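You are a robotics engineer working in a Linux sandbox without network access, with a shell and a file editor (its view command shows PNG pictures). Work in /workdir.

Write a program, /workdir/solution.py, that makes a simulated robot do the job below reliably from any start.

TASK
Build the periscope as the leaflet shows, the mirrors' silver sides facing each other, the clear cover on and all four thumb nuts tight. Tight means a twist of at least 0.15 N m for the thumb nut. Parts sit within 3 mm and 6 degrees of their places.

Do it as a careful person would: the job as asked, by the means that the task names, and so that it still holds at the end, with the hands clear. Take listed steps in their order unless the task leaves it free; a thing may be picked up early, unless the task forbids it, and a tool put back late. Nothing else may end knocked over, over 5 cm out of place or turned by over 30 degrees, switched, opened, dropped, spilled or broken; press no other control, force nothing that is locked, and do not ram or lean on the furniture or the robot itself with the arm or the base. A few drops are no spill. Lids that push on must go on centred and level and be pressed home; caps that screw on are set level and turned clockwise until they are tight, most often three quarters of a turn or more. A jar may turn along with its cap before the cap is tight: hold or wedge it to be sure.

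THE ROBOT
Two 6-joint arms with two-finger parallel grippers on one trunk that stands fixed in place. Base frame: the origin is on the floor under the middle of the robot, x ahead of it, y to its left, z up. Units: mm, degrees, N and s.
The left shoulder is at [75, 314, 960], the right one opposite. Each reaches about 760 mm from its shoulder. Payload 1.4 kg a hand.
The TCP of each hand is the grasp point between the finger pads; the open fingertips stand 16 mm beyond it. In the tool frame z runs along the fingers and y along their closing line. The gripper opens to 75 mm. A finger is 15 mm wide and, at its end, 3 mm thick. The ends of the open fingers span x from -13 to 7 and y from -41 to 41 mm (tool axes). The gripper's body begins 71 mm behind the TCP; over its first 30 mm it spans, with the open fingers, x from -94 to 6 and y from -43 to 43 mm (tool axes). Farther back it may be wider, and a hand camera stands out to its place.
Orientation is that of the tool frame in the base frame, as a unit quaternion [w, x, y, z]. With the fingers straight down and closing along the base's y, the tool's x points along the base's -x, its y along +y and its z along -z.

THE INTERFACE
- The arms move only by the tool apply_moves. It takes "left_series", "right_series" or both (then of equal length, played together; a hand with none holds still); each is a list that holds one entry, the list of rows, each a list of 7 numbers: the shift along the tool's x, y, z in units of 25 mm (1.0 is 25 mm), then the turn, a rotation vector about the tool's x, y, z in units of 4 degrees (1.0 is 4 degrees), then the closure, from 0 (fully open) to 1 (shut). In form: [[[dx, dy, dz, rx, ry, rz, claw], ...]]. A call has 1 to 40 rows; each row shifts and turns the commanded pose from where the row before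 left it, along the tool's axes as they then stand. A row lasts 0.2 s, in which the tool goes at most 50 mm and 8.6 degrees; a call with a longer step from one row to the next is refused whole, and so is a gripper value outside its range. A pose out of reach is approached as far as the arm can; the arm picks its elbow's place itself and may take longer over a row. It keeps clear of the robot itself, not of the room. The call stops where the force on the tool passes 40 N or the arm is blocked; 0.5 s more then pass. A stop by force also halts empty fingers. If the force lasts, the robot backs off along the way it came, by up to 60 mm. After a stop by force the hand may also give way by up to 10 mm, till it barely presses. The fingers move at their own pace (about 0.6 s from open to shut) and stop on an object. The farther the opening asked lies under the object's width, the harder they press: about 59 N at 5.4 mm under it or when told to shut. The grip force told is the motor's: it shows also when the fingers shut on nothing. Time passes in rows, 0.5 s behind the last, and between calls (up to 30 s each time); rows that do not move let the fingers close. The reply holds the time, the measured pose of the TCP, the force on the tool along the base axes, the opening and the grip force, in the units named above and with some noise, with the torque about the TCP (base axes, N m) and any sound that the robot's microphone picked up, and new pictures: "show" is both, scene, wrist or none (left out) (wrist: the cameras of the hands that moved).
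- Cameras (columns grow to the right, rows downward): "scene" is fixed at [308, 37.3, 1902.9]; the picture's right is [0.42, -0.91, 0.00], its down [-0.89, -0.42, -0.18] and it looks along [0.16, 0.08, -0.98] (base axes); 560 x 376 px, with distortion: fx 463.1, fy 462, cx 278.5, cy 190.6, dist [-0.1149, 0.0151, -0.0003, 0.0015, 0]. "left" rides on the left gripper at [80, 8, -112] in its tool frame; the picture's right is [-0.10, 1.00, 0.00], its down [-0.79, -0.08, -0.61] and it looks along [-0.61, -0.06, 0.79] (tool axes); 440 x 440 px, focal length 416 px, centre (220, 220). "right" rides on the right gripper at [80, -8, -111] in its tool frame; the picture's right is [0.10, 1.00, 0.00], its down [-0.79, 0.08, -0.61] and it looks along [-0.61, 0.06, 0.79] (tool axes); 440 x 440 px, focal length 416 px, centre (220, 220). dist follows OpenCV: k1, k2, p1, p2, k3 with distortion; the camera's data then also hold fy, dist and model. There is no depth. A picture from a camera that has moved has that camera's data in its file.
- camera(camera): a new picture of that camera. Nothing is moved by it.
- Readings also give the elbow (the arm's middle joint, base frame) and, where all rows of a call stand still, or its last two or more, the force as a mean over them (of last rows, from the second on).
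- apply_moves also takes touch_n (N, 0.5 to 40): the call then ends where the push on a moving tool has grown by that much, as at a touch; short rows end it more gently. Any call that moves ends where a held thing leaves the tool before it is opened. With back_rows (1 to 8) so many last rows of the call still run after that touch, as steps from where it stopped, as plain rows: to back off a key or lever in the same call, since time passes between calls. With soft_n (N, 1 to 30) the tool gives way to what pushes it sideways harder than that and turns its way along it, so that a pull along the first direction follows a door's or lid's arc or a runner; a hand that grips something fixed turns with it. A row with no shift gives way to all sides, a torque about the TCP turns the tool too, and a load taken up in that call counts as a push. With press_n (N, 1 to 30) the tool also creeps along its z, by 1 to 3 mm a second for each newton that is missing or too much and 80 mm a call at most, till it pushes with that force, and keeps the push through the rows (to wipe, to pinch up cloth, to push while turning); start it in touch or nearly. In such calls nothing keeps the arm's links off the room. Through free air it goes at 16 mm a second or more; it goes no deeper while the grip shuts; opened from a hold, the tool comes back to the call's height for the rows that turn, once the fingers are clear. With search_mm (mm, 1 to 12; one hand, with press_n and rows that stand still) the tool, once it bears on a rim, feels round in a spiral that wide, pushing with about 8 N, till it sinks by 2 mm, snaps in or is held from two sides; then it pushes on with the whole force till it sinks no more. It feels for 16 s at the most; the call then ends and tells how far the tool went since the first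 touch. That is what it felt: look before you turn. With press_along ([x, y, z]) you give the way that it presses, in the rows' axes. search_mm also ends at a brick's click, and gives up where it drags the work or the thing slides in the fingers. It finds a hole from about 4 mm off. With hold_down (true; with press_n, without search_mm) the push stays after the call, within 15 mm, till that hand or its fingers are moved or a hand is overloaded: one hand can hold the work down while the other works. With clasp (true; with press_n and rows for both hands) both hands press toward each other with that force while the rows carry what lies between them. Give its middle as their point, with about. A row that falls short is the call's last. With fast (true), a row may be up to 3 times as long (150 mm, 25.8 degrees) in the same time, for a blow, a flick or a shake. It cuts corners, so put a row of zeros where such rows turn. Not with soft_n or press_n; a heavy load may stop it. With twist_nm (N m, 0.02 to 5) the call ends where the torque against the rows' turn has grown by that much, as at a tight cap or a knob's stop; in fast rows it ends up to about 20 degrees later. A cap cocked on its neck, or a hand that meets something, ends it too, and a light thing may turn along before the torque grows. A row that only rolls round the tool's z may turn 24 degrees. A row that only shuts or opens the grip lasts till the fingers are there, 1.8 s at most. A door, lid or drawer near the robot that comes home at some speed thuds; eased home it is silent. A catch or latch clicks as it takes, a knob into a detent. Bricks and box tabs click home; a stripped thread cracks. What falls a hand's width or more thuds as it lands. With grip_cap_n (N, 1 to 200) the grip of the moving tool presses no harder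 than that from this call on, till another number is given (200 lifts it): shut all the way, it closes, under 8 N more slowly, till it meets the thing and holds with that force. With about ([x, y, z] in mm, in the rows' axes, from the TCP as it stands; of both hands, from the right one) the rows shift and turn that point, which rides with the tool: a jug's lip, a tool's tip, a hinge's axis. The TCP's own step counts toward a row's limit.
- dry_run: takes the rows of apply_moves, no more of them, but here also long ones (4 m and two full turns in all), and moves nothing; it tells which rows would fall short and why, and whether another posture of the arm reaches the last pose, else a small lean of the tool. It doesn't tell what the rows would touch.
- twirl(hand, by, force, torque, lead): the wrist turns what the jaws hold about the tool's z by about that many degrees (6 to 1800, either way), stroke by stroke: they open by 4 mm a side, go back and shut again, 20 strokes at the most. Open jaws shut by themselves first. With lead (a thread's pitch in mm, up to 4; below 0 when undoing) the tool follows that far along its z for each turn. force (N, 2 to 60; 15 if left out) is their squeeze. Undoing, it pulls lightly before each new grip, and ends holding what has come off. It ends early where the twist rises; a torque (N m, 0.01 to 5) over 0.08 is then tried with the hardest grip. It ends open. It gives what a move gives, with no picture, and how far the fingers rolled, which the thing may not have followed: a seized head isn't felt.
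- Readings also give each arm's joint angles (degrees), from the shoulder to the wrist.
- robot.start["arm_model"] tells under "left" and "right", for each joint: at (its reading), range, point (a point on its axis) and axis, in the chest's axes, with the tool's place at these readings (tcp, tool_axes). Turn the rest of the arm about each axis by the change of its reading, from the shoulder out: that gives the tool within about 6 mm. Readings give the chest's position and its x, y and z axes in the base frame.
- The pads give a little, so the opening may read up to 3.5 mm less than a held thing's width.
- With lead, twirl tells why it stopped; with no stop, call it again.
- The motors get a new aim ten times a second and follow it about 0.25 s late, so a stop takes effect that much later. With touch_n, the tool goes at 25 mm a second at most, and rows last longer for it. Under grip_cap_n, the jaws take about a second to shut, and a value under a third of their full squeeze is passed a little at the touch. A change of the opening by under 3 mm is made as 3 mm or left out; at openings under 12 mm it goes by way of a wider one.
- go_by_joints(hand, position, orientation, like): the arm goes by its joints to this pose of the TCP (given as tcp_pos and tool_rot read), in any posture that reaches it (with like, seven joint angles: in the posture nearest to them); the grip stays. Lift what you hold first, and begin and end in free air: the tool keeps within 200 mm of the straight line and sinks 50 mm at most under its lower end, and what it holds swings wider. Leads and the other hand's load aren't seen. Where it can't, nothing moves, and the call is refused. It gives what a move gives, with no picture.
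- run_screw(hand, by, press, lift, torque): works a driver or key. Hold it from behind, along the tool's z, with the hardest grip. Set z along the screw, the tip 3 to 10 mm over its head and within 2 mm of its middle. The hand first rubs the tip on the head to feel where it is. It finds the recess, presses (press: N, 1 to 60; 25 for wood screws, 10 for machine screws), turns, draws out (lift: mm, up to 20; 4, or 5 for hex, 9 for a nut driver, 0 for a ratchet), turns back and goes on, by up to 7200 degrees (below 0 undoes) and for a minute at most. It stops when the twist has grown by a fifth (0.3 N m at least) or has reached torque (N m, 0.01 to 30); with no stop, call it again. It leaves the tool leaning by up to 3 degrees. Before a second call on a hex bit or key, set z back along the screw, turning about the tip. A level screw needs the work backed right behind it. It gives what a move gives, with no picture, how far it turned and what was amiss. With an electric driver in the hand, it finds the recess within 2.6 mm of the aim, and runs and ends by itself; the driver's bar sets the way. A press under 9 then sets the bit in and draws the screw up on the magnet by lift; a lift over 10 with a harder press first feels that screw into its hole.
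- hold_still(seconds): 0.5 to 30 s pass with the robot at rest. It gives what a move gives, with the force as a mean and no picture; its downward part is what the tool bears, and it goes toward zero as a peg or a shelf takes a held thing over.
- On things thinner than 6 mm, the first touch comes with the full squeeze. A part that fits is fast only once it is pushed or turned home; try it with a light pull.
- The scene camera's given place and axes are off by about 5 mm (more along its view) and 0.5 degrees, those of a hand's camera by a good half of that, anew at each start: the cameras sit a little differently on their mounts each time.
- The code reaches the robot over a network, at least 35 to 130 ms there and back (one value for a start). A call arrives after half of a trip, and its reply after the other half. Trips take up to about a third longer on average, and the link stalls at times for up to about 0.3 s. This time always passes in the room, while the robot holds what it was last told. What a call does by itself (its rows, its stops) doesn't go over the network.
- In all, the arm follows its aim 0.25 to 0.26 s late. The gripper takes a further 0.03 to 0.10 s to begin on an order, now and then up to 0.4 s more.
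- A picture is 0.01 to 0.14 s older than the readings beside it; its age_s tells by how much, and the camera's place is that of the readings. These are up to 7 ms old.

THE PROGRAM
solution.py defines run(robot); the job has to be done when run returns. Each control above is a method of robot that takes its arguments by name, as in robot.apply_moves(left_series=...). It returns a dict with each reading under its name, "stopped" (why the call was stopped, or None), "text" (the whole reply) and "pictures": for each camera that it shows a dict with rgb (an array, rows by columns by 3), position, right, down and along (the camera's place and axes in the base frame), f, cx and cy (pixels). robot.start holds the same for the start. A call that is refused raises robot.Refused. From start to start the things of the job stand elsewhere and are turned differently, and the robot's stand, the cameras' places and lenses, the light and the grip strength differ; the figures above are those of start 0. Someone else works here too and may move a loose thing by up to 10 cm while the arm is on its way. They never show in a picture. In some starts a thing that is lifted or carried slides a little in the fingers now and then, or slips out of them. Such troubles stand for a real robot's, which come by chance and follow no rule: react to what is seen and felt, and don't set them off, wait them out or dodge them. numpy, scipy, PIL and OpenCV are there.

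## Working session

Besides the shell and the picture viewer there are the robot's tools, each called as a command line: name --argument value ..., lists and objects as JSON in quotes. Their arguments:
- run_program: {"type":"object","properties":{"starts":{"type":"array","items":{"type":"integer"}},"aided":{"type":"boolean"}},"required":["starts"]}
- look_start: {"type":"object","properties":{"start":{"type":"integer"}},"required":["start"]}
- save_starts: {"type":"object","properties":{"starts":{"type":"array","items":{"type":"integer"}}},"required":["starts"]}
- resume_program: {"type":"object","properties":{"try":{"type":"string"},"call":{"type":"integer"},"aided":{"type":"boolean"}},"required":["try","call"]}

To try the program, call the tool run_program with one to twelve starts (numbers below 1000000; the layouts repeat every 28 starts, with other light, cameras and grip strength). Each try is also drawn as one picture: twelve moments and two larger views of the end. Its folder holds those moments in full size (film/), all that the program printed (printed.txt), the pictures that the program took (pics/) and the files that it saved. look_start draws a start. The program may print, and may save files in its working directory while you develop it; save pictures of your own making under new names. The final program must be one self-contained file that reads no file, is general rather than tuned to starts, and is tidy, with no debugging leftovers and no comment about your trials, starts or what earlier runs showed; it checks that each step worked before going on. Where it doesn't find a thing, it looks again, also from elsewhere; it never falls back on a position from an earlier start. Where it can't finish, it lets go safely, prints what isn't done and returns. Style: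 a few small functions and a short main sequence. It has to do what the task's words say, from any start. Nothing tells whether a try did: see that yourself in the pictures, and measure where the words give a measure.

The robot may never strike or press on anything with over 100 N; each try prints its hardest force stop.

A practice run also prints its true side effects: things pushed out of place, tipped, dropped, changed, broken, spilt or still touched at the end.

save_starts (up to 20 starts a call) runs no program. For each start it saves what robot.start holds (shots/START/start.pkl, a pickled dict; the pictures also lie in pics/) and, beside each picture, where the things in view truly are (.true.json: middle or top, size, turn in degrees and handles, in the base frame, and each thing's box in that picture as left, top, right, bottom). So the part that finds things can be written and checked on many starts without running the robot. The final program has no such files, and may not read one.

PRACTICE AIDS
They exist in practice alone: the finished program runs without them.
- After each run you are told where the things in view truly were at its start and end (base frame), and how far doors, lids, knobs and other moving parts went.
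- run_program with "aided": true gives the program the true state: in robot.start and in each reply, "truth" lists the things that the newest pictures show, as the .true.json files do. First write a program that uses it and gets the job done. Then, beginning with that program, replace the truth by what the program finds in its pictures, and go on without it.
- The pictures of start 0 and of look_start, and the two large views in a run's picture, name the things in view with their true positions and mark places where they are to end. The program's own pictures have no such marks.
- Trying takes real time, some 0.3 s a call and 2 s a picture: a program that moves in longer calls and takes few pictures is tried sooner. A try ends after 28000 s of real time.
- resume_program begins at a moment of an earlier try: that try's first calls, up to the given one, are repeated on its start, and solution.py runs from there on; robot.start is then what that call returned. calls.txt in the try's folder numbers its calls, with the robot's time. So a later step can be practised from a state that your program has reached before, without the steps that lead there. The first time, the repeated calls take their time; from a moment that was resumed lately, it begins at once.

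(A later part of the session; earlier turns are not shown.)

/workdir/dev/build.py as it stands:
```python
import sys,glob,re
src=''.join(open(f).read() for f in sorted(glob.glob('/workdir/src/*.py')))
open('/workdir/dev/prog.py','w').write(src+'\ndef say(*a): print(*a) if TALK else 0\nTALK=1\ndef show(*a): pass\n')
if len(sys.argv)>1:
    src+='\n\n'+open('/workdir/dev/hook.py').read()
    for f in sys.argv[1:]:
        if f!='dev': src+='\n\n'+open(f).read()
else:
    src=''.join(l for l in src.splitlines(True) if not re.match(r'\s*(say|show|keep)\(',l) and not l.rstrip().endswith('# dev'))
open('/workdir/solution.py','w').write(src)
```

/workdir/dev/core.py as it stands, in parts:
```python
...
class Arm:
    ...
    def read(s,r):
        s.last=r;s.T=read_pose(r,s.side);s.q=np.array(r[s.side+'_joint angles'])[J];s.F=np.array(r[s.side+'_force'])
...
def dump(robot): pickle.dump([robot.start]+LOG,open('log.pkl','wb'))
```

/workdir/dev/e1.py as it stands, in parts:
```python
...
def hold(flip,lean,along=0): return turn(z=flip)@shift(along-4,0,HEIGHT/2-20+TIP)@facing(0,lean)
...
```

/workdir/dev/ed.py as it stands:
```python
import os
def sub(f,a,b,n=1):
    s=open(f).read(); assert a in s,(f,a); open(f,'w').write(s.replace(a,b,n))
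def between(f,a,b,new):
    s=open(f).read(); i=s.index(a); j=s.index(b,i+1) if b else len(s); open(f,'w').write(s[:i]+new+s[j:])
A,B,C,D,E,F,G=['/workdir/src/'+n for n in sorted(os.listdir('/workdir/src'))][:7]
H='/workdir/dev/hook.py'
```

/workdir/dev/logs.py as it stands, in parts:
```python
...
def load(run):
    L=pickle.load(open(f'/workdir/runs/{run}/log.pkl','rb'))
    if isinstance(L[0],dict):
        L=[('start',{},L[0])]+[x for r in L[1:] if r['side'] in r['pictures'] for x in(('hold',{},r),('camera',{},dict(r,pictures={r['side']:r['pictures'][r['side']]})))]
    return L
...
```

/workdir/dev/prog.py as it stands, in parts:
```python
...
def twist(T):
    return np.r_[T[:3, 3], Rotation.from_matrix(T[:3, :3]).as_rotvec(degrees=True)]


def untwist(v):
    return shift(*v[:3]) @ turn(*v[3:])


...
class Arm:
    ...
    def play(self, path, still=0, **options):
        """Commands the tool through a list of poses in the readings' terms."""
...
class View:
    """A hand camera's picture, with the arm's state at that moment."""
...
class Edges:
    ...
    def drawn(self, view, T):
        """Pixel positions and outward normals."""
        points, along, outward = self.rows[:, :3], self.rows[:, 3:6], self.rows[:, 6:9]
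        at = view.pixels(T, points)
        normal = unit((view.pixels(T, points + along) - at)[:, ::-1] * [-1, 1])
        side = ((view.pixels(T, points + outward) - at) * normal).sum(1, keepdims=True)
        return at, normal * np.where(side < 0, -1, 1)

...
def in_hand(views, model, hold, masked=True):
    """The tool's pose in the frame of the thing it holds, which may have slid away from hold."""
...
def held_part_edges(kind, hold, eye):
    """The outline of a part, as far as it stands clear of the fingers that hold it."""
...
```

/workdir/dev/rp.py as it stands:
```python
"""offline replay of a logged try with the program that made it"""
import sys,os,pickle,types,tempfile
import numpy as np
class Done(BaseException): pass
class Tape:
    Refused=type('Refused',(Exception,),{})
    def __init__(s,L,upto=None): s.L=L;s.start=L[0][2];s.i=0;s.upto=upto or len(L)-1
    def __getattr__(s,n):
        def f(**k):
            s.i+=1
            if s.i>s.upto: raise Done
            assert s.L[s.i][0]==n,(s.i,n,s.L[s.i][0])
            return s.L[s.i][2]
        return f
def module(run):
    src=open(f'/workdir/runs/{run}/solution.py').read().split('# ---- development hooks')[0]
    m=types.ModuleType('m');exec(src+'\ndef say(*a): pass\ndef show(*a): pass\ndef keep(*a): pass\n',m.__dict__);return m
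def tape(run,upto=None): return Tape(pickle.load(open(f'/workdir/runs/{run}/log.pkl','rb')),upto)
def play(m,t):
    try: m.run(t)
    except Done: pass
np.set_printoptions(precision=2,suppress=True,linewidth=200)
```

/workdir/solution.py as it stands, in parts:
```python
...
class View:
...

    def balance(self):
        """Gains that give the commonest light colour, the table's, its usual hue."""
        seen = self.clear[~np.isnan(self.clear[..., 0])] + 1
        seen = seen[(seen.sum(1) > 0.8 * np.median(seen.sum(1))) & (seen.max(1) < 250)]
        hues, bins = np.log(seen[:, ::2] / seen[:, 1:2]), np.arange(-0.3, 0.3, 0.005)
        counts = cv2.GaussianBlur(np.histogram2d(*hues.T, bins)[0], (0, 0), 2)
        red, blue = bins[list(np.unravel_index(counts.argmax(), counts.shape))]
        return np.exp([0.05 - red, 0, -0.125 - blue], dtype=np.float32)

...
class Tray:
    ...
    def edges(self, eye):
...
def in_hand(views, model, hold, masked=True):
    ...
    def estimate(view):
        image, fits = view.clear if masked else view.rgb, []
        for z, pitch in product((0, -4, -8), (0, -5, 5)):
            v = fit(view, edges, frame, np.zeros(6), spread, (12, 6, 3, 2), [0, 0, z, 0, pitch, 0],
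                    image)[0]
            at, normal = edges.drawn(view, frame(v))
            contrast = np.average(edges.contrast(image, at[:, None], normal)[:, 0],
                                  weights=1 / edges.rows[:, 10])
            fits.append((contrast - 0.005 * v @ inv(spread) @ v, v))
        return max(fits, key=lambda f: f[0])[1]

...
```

```bash
cd /workdir; cp /tmp/final_033.py solution.py; d=$(ls -d runs/034*203); n=$(grep 'DONE the long wall in groove 4' $d/dbg.txt | tr -d '[]' | cut -d' ' -f1); awk -v n=$n '{s=$1;gsub(/[][]/,"",s)} s+0>=n' $d/dbg.txt | cut -c1-160; ls $d | grep -E 'state|hand' | tail -8; grep -E 'in hand|feet' $d/dbg.txt
```

```text
[237] measure l board True [58, 268] [ 425.99   36.62 -124.82] d [-1.31 -1.54 -0.21] local [ 0.24 -0.88  1.6  -0.27 -0.13 -0.03]
[237] seating board 3 [-0.17 -0.02 -0.21  0.36  0.36  0.04] 1.0
[237] DONE the long wall in groove 4
[237] TIME 341.9 102.6 real 361 cpu 37
[240] measure l rack True [199, 212] [442.15 295.78   0.72] d [ 0.37  0.06 -0.09] local [-0.26  0.32 -0.43  0.12  0.13 -0.  ]
[243] measure l rack True [166, 177] [442.36 295.66   0.78] d [ 0.21 -0.12  0.07] local [ 0.09  0.21 -0.57  0.18  0.06  0.06]
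[250] grasp l [-0.37  0.04  0.06 -0.06 -0.14 -0.13] 7.2
[255] measure l board True [180, 227] [ 426.35   37.31 -124.67] d [0.33 0.81 0.16] local [0.07 0.52 0.1  0.03 0.02 0.06]
[258] measure l board True [157, 202] [ 426.44   37.44 -124.64] d [0.09 0.12 0.03] local [ 0.03  0.01  0.47 -0.09  0.01  0.03]
[261] measure l board True [120, 152] [ 426.29   37.57 -124.62] d [-0.15  0.14  0.02] local [-0.57  0.28 -0.06 -0.03  0.1   0.07]
[261]    estimate 1.4885300950915161 [-0.48  0.08  0.13 -0.11  1.23  0.08]
[261]    estimate 1.3963631783209365 [ 0.56  0.32 -7.71 -0.15  2.34  0.16]
[261]    estimate 1.4037015302439593 [ 0.72  0.33 -7.73 -0.18  2.15  0.15]
[261] in hand pane [ 0.56  0.32 -7.71 -0.15  2.15  0.15]
[268]   corner [4.  0.  3.5 5. ] [-3.96  2.01  3.37  0.23  5.   -0.  ] [ 1.5 -0.9  1.3]
[269]   corner [-6.   0.   6.5  5. ] [1.88 0.62 5.62 0.07 5.64 0.27] [-1.5 -1.1 -0.6]
[270]   corner [-1.   0.  -3.5  0. ] [ 2.05  1.82  2.11  0.45 -0.21  0.09] [1.  1.5 8.6]
[270]   feet [2.15 2.08 1.98 1.91]
[273] insert True board 4
[277] measure l board True [248, 313] [ 426.37   36.08 -124.8 ] d [ 0.08 -1.49 -0.18] local [ 0.23 -0.38  1.12 -0.1  -0.09 -0.02]
[277] seating board 4 [-1.06 -0.01  3.1   1.68 -7.78 -0.06] 0.967741935483871
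[280] measure l board True [59, 330] [ 426.16   35.89 -124.76] d [-0.21 -0.2   0.05] local [ 0.   -0.09  1.18  0.   -0.07  0.03]
[280] seating board 4 [ 0.31  0.13  4.89 -0.55 -7.81 -0.05] 0.9696969696969697
[283] measure l board True [189, 242] [ 426.33   36.27 -124.66] d [0.17 0.38 0.1 ] local [0.29 0.74 0.42 0.06 0.02 0.17]
[283] seating board 4 [ 0.11  0.01  3.9   0.44 -7.3  -0.24] 1.0
[283] TIME 404.9 102.6 real 451 cpu 45
o0221_hand.jpg
o0261_hand.jpg
state_0058.pkl
state_0124.pkl
state_0159.pkl
state_0198.pkl
state_0237.pkl
state_0283.pkl
[109] in hand end wall [-0.35  0.1   0.69 -0.12  0.19  0.07]
[118]   feet [0.56 0.56 0.22 0.23]
[147] in hand end wall [ 0.09  0.13  1.28 -0.08  0.58  0.08]
[153]   feet [-0.3  -0.34 -0.08 -0.12]
[187] in hand long wall [ 0.12  0.01  1.5   0.07  0.06 -0.02]
[191]   feet [-0.94 -0.9  -1.33 -1.29]
[221] in hand long wall [-0.44 -0.01 -0.63  0.04 -0.34 -0.06]
[230]   feet [1.32 1.35 1.03 1.06]
[261] in hand pane [ 0.56  0.32 -7.71 -0.15  2.15  0.15]
[270]   feet [2.15 2.08 1.98 1.91]
```

```bash
cd /workdir/dev; cat > r21.py <<'EOF'
import sys,re,cv2,pickle
from rp import *
# collects every in_hand case of parts: views, kind, hold
out=[]
for run in sys.argv[2:]:
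    txt=open(f'/workdir/runs/{run}/dbg.txt').read();end=re.findall(r'\[(\d+)\] in hand (?:pane|mirror)',txt)
    m=module(run);t=tape(run,int(end[-1])+1)
    ih=m.in_hand;hp=m.held_part_edges;K=[]
    def h(kind,hold,eye): K[:]=[kind];return hp(kind,hold,eye)
    m.held_part_edges=h
    def f(views,model,hold,masked=True):
        r=ih(views,model,hold,masked)
        if not masked: out.append(dict(run=run,i=t.i,kind=K[0],hold=hold,r=r,mount=views[0].arm.mount,views=[dict(rgb=v.rgb.astype(np.float16),f=v.f,centre=v.centre,opening=v.opening) for v in views]))
        return r
    m.in_hand=f
    play(m,t)
pickle.dump(out,open(sys.argv[1],'wb'));print(len(out))
EOF
export OMP_NUM_THREADS=1 OPENBLAS_NUM_THREADS=1
nohup python r21.py /tmp/ih_b.pkl 030_start174 030_start173 030_start171 030_start177 030_start179 030_start180 030_start183 030_start195 030_start197 > /tmp/ihb.txt 2>&1 &
python r21.py /tmp/ih_a.pkl 034_start203
nohup python r21.py /tmp/ih_c.pkl $(cd ../runs; ls -d 028_* 032_start{181,143,12}) > /tmp/ihc.txt 2>&1 &
cat > ih.py <<'EOF'
import pickle,types,numpy as np,cv2
import prog as P
from prog import *
P.TALK=0
np.set_printoptions(precision=2,suppress=True,linewidth=200)
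def views(c):
    arm=types.SimpleNamespace(mount=c['mount']);V=[]
    for d in c['views']:
        v=View.__new__(View);v.__dict__.update(d);v.rgb=v.rgb.astype(np.float32);v.arm=arm;v.clear=v.rgb;V.append(v)
    return V
def draw(c,v,hold,s=3):
    e=held_part_edges(c['kind'],c['hold'],(c['hold']@c['mount'])[:3,3]);T=inv(hold@c['mount']);at,n=e.drawn(v,T)
    im=cv2.resize(np.uint8(np.clip(v.rgb,0,255))[:,:,::-1],None,fx=s,fy=s,interpolation=cv2.INTER_CUBIC)
    for p in at[::2]: cv2.circle(im,tuple(np.round((p+.5)*s-.5).astype(int)),1,(0,0,255),-1)
    return im[::-1,::-1][100*s:420*s,185*s:265*s].copy()
EOF
python - <<'EOF'
from ih import *
C=pickle.load(open('/tmp/ih_a.pkl','rb'));c=C[-1];V=views(c)
cv2.imwrite('/workdir/v/a.png',np.hstack([draw(c,v,h) for v in V for h in (c['hold']@untwist([-.48,.08,.13,-.11,1.23,.08]),c['r'])]))
EOF
```

```text
5
```

View /workdir/v/a.png

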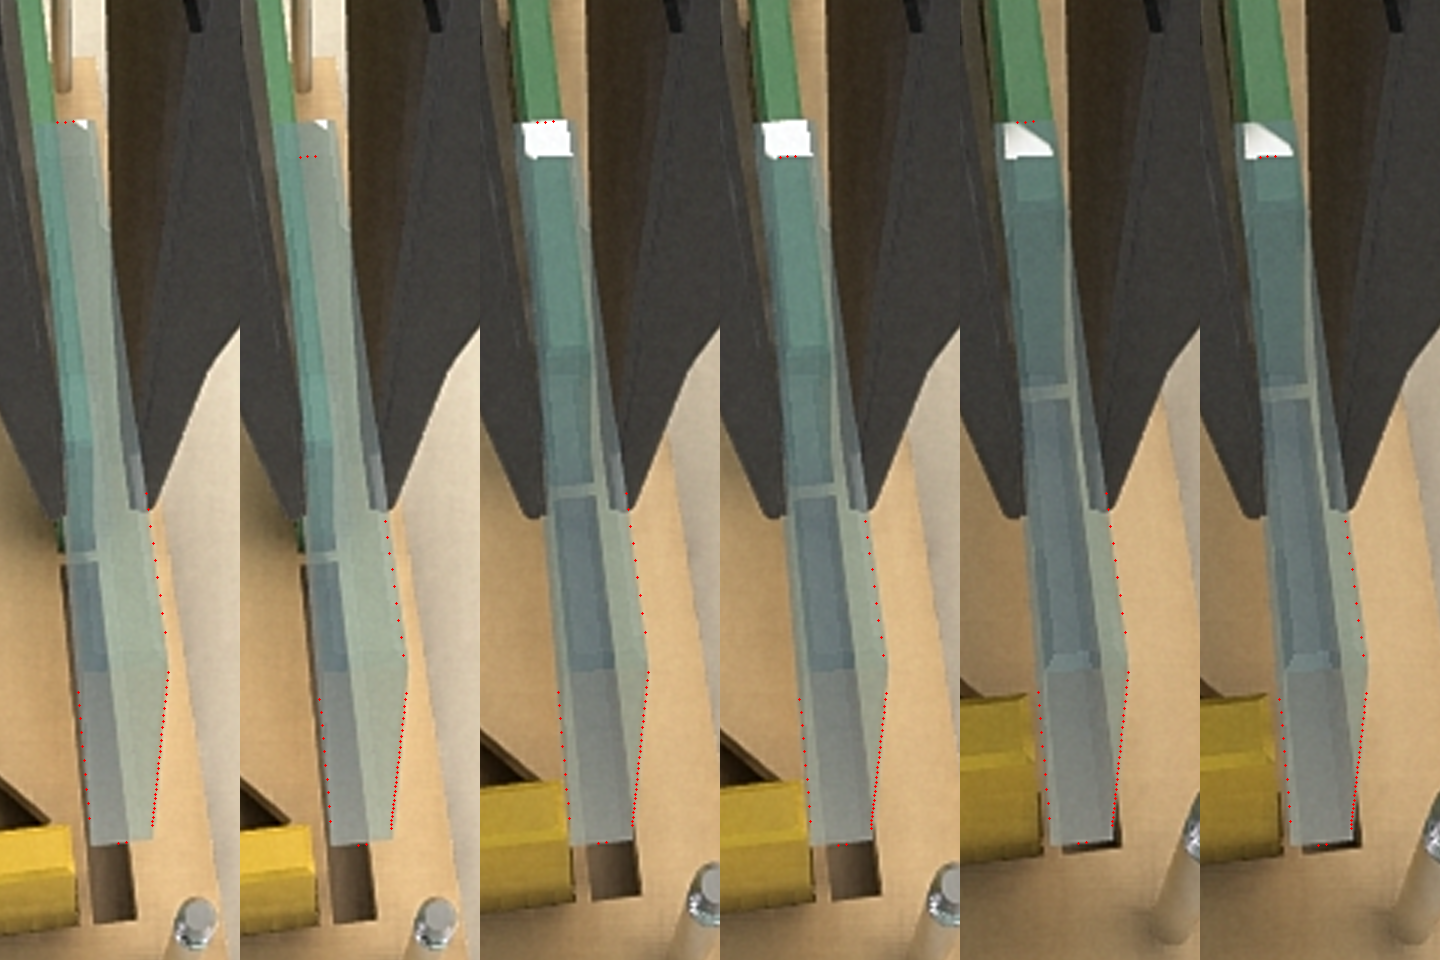

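```bash
cd /workdir/dev; sleep 100; cat /tmp/ihb.txt /tmp/ihc.txt; ls -la /tmp/ih_*.pkl; python - <<'EOF'
from ih import *
C=pickle.load(open('/tmp/ih_a.pkl','rb'));c=C[-1];V=views(c)
for v in V:
    im=v.rgb[::-1,::-1];print(im[136:156:2,196:212:2].min(2).astype(int));print(im[147,202])
EOF
```

```text
-rw-r--r-- 1 agent agent 17428645 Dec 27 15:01 /tmp/ih_a.pkl
[[112 112 106  85 106 107 118 125]
 [111 110 111  86 108 113 121 125]
 [116 114 114 101 124 122 128 203]
 [120 108 118 113 134 134 138 135]
 [125 108 118 115 126 135 137 141]
 [118 109 116 115 116 133 137 140]
 [101 110 116 117 120 136 138 137]
 [ 91 112 116 114 114 135 137 142]
 [ 82 112 105 114 110 129 129 134]
 [ 84 113 109 110 110 133 130 132]]
[117.19 151.   138.75]
[[ 39  53  68  99 101 101 102  85]
 [ 29  57  58 100  98  96  97  90]
 [ 26  66  85 174 171 220 247 247]
 [ 88 108 253 254 255 251 251 250]
 [ 77  96 251 248 254 252 253 252]
 [ 69  95 252 250 250 254 250 250]
 [ 75  93 250 251 251 250 250 252]
 [ 83  91 220 254 254 255 255 253]
 [ 71  95  96 191 123 114 114 113]
 [ 69  91  94 101 104 110 108 109]]
[250.5  253.   252.25]
[[ 55  50  45  98  89  93  94  91]
 [ 43  49  47  95  92  96  93  90]
 [ 45  53  61 116 104  96  95  96]
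 [ 77  92 177 196 208 151  96 102]
 [ 75  92 201 204 215 228 199 108]
 [ 65  91 223 216 223 231 238 237]
 [ 58  91 220 225 232 238 240 241]
 [ 69  90 209 235 238 244 242 243]
 [ 59  92 203 230 122 104 108 108]
 [ 59  96  85  82  99  99 101 100]]
[229.25 229.   222.12]
```

```bash
cd /workdir/dev; cat > ih2.py <<'EOF'
from ih import *
import sys
def est(c,V,limit):
    for v in V:
        v.clear=v.rgb.copy()
        if limit: v.clear[cv2.dilate(np.uint8(v.rgb.min(2)>limit),np.ones((5,5)))>0]=np.nan
    out=[];P.say=lambda *a: out.append(a[2])
    r=in_hand(V,lambda eye: held_part_edges(c['kind'],c['hold'],eye),c['hold'],True)
    return twist(inv(c['hold'])@r),np.array(out)
for f in sys.argv[1:]:
    for c in pickle.load(open(f,'rb')):
        V=views(c);a,A=est(c,V,0);b,B=est(c,V,200)
        print(c['run'][:3],c['run'][9:],c['i'],c['kind'].replace(' ',''),*a[[0,2,4]].round(1),'|',*b[[0,2,4]].round(1),'|',*A[:,2].round(1),'|',*B[:,2].round(1),flush=True)
EOF
export OMP_NUM_THREADS=1 OPENBLAS_NUM_THREADS=1; python ih2.py /tmp/ih_a.pkl; for i in $(seq 50); do pgrep -f r21.py >/dev/null || break; sleep 5; done; cat /tmp/ihb.txt /tmp/ihc.txt
```

```text
034 203 109 endwall -0.3 0.7 0.2 | -0.8 0.4 -0.3 | 0.7 0.6 4.7 | -0.1 0.4 4.7
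034 203 147 endwall 0.1 1.3 0.6 | 0.1 1.7 0.3 | 1.3 1.2 1.3 | 1.3 1.7 1.7
034 203 187 longwall 0.1 1.5 0.1 | 0.1 1.5 0.1 | 1.2 1.5 1.6 | 1.2 1.5 1.6
034 203 221 longwall -0.4 -0.6 -0.3 | -0.4 -0.6 -0.3 | -0.9 -0.0 -0.6 | -0.9 -0.0 -0.6
034 203 261 pane 0.6 -7.7 2.1 | -0.5 0.1 1.2 | 0.1 -7.7 -7.7 | 0.2 0.1 -0.0
```

```bash
ps aux | grep r21 | head; ls -la /tmp/ih_*; cat /tmp/ihb.txt /tmp/ihc.txt
```

```text
agent    14251  0.0  0.0   4320  2668 ?        S    15:08   0:00 grep r21
-rw-r--r-- 1 agent agent  17428645 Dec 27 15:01 /tmp/ih_a.pkl
-rw-r--r-- 1 agent agent 261426878 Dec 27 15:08 /tmp/ih_b.pkl
set_part: the grip missed
75
```

```bash
cd /workdir/dev; export OMP_NUM_THREADS=1 OPENBLAS_NUM_THREADS=1; timeout 200 python ih2.py /tmp/ih_b.pkl > /tmp/ih_b.out; wc -l /tmp/ih_b.out; awk '{d=($6-$10);e=($5-$9);if (d*d>1||e*e>1||$6*$6>6||$10*$10>6) print}' /tmp/ih_b.out; ls -la /tmp/ih_c.pkl
```

```text
75 /tmp/ih_b.out
030 174 131 endwall 0.9 2.5 0.5 | 1.1 2.3 0.1 | 2.5 2.5 2.5 | 2.2 2.3 2.7
030 174 276 longwall 1.2 2.6 0.0 | 1.0 2.0 -0.5 | 2.5 2.6 2.6 | 1.7 2.0 2.1
030 173 303 pane -1.8 -3.0 1.8 | -2.0 -1.5 1.8 | -3.0 -2.7 -9.0 | -3.0 -1.3 -1.5
030 173 418 mirror -1.7 -3.6 1.6 | -1.7 -3.6 1.6 | -3.4 -3.6 -3.6 | -3.4 -3.6 -3.6
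030 171 115 endwall -1.8 -4.1 2.0 | -1.8 -4.1 2.0 | -4.0 -4.1 -4.1 | -4.0 -4.1 -4.1
030 177 311 pane 0.5 -4.3 0.5 | 0.5 -4.3 0.5 | -4.3 -4.3 -2.7 | -4.3 -4.3 -1.8
030 177 389 mirror -0.9 -3.4 0.7 | -0.9 -3.4 0.7 | -3.6 -3.2 -3.4 | -3.6 -3.2 -3.4
030 177 430 mirror -0.6 -6.3 0.7 | -0.6 -6.3 0.7 | -6.3 -6.3 -6.3 | -6.3 -6.3 -6.3
030 179 284 longwall -0.9 -3.1 0.2 | -0.7 -2.3 0.9 | -3.1 -3.1 -1.6 | -2.3 -2.5 -1.6
030 183 249 longwall 0.7 2.7 0.2 | 0.7 2.7 0.2 | 2.2 3.0 2.7 | 2.2 3.0 2.7
030 197 120 endwall 1.4 3.0 0.9 | 1.5 3.0 0.9 | 3.1 2.9 3.0 | 3.1 2.9 3.0
ls: cannot access '/tmp/ih_c.pkl': No such file or directory
```

```bash
cd /workdir/dev; cat > /tmp/p3.py <<'EOF'
from ed import *
sub(B,'''    def balance(self):
''','''    def without_glints(self):
        """The picture less its white patches, whose outlines are easily taken for edges."""
        glints = cv2.dilate(np.uint8(self.rgb.min(2) > 200), np.ones((5, 5), np.uint8))
        return np.where(glints[..., None], np.float32("nan"), self.rgb)

    def balance(self):
''')
sub(C,'view.clear if masked else view.rgb, []','view.clear if masked else view.without_glints(), []')
EOF
PYTHONPATH=. python /tmp/p3.py; cd ..; python dev/build.py; awk 'length>100' solution.py; diff /tmp/final_033.py solution.py; cd dev; export OMP_NUM_THREADS=1 OPENBLAS_NUM_THREADS=1; python - <<'EOF'
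from ih import *
c=pickle.load(open('/tmp/ih_a.pkl','rb'))[-1];V=views(c)
print(V[0].without_glints().dtype, twist(inv(c['hold'])@in_hand(V,lambda eye: held_part_edges(c['kind'],c['hold'],eye),c['hold'],False)))
EOF
for i in $(seq 20); do pgrep -f 'r21.py /tmp' >/dev/null || break; sleep 5; done; cat /tmp/ihc.txt; [ -f /tmp/ih_c.pkl ] && timeout 100 python ih2.py /tmp/ih_c.pkl > /tmp/ih_c.out; wc -l /tmp/ih_c.out; awk '{d=($6-$10);e=($5-$9);if (d*d>1||e*e>1||$6*$6>12||$10*$10>12) print}' /tmp/ih_c.out
```

```text
412a413,417
>     def without_glints(self):
>         """The picture less its white patches, whose outlines are easily taken for edges."""
>         glints = cv2.dilate(np.uint8(self.rgb.min(2) > 200), np.ones((5, 5), np.uint8))
>         return np.where(glints[..., None], np.float32("nan"), self.rgb)
> 
876c881
<         image, fits = view.clear if masked else view.rgb, []
---
>         image, fits = view.clear if masked else view.without_glints(), []
float32 [-0.48  0.08  0.12 -0.11  1.23  0.07]
wc: /tmp/ih_c.out: No such file or directory
awk: fatal: cannot open file `/tmp/ih_c.out' for reading: No such file or directory
```

```bash
cd /workdir; cp solution.py /tmp/final_035.py; cp -r src /tmp/src_035; grep -nE '#|print\(|open\(|say|show\(|keep\(|truth|import' solution.py | grep -v -- '-------' | cut -c1-130; (cd dev; nohup sh -c 'while [ ! -f /tmp/ih_c.pkl ]; do sleep 5; done; sleep 15; OMP_NUM_THREADS=1 python ih2.py /tmp/ih_c.pkl > /tmp/ih_c.out' >/dev/null 2>&1 &)
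```

```text
6:from contextlib import contextmanager, suppress
7:from itertools import chain, product
9:import cv2
10:import numpy as np
11:from numpy.linalg import inv, norm
12:from scipy.ndimage import binary_dilation
13:from scipy.spatial.transform import Rotation
18:# In the leaflet's order.  A mirror's silver side is to face along its groove's y.
26:# Outline of a finger in the tool frame, with y counted from its pad.
30:# Cuts through a finger: tool z, how far it reaches along the tool's x, and its thickness.
140:    # From the shoulder out: each joint's place in the link before it, and its axis.
152:        self.origin = None  # where the hand took what it carries
849:# A nut's frame lies in the middle of its body, z toward its flat side.  Radius, bottom and top:
1023:# Where the hands look from: x, y, azimuth.  The right hand's are mirrored.
1242:        # Raised at the grip, it cannot catch on the table's edge.
1748:# A stroke turns a nut between two swings of the hand; so many leave it just above the cover.
1750:# Heights of a nut above the board: just set on, and bearing on the cover.
1752:# Where a nut is dabbed on its stud: how far off its middle, and which way from the closing line.
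1755:# The wrist's torque: the most that a free nut shows, and what one shows that bears over 0.15 N m.
1941:    print(f"nut {STUDS.index(stud) + 1}: {np.mean(sorted(torques)[-3:]):.2f} N m at the wrist")
1970:            print(f"{step.__name__}: {trouble}")
1994:    print(f"Not done: {undone}." if steps else "The periscope is built.")
```

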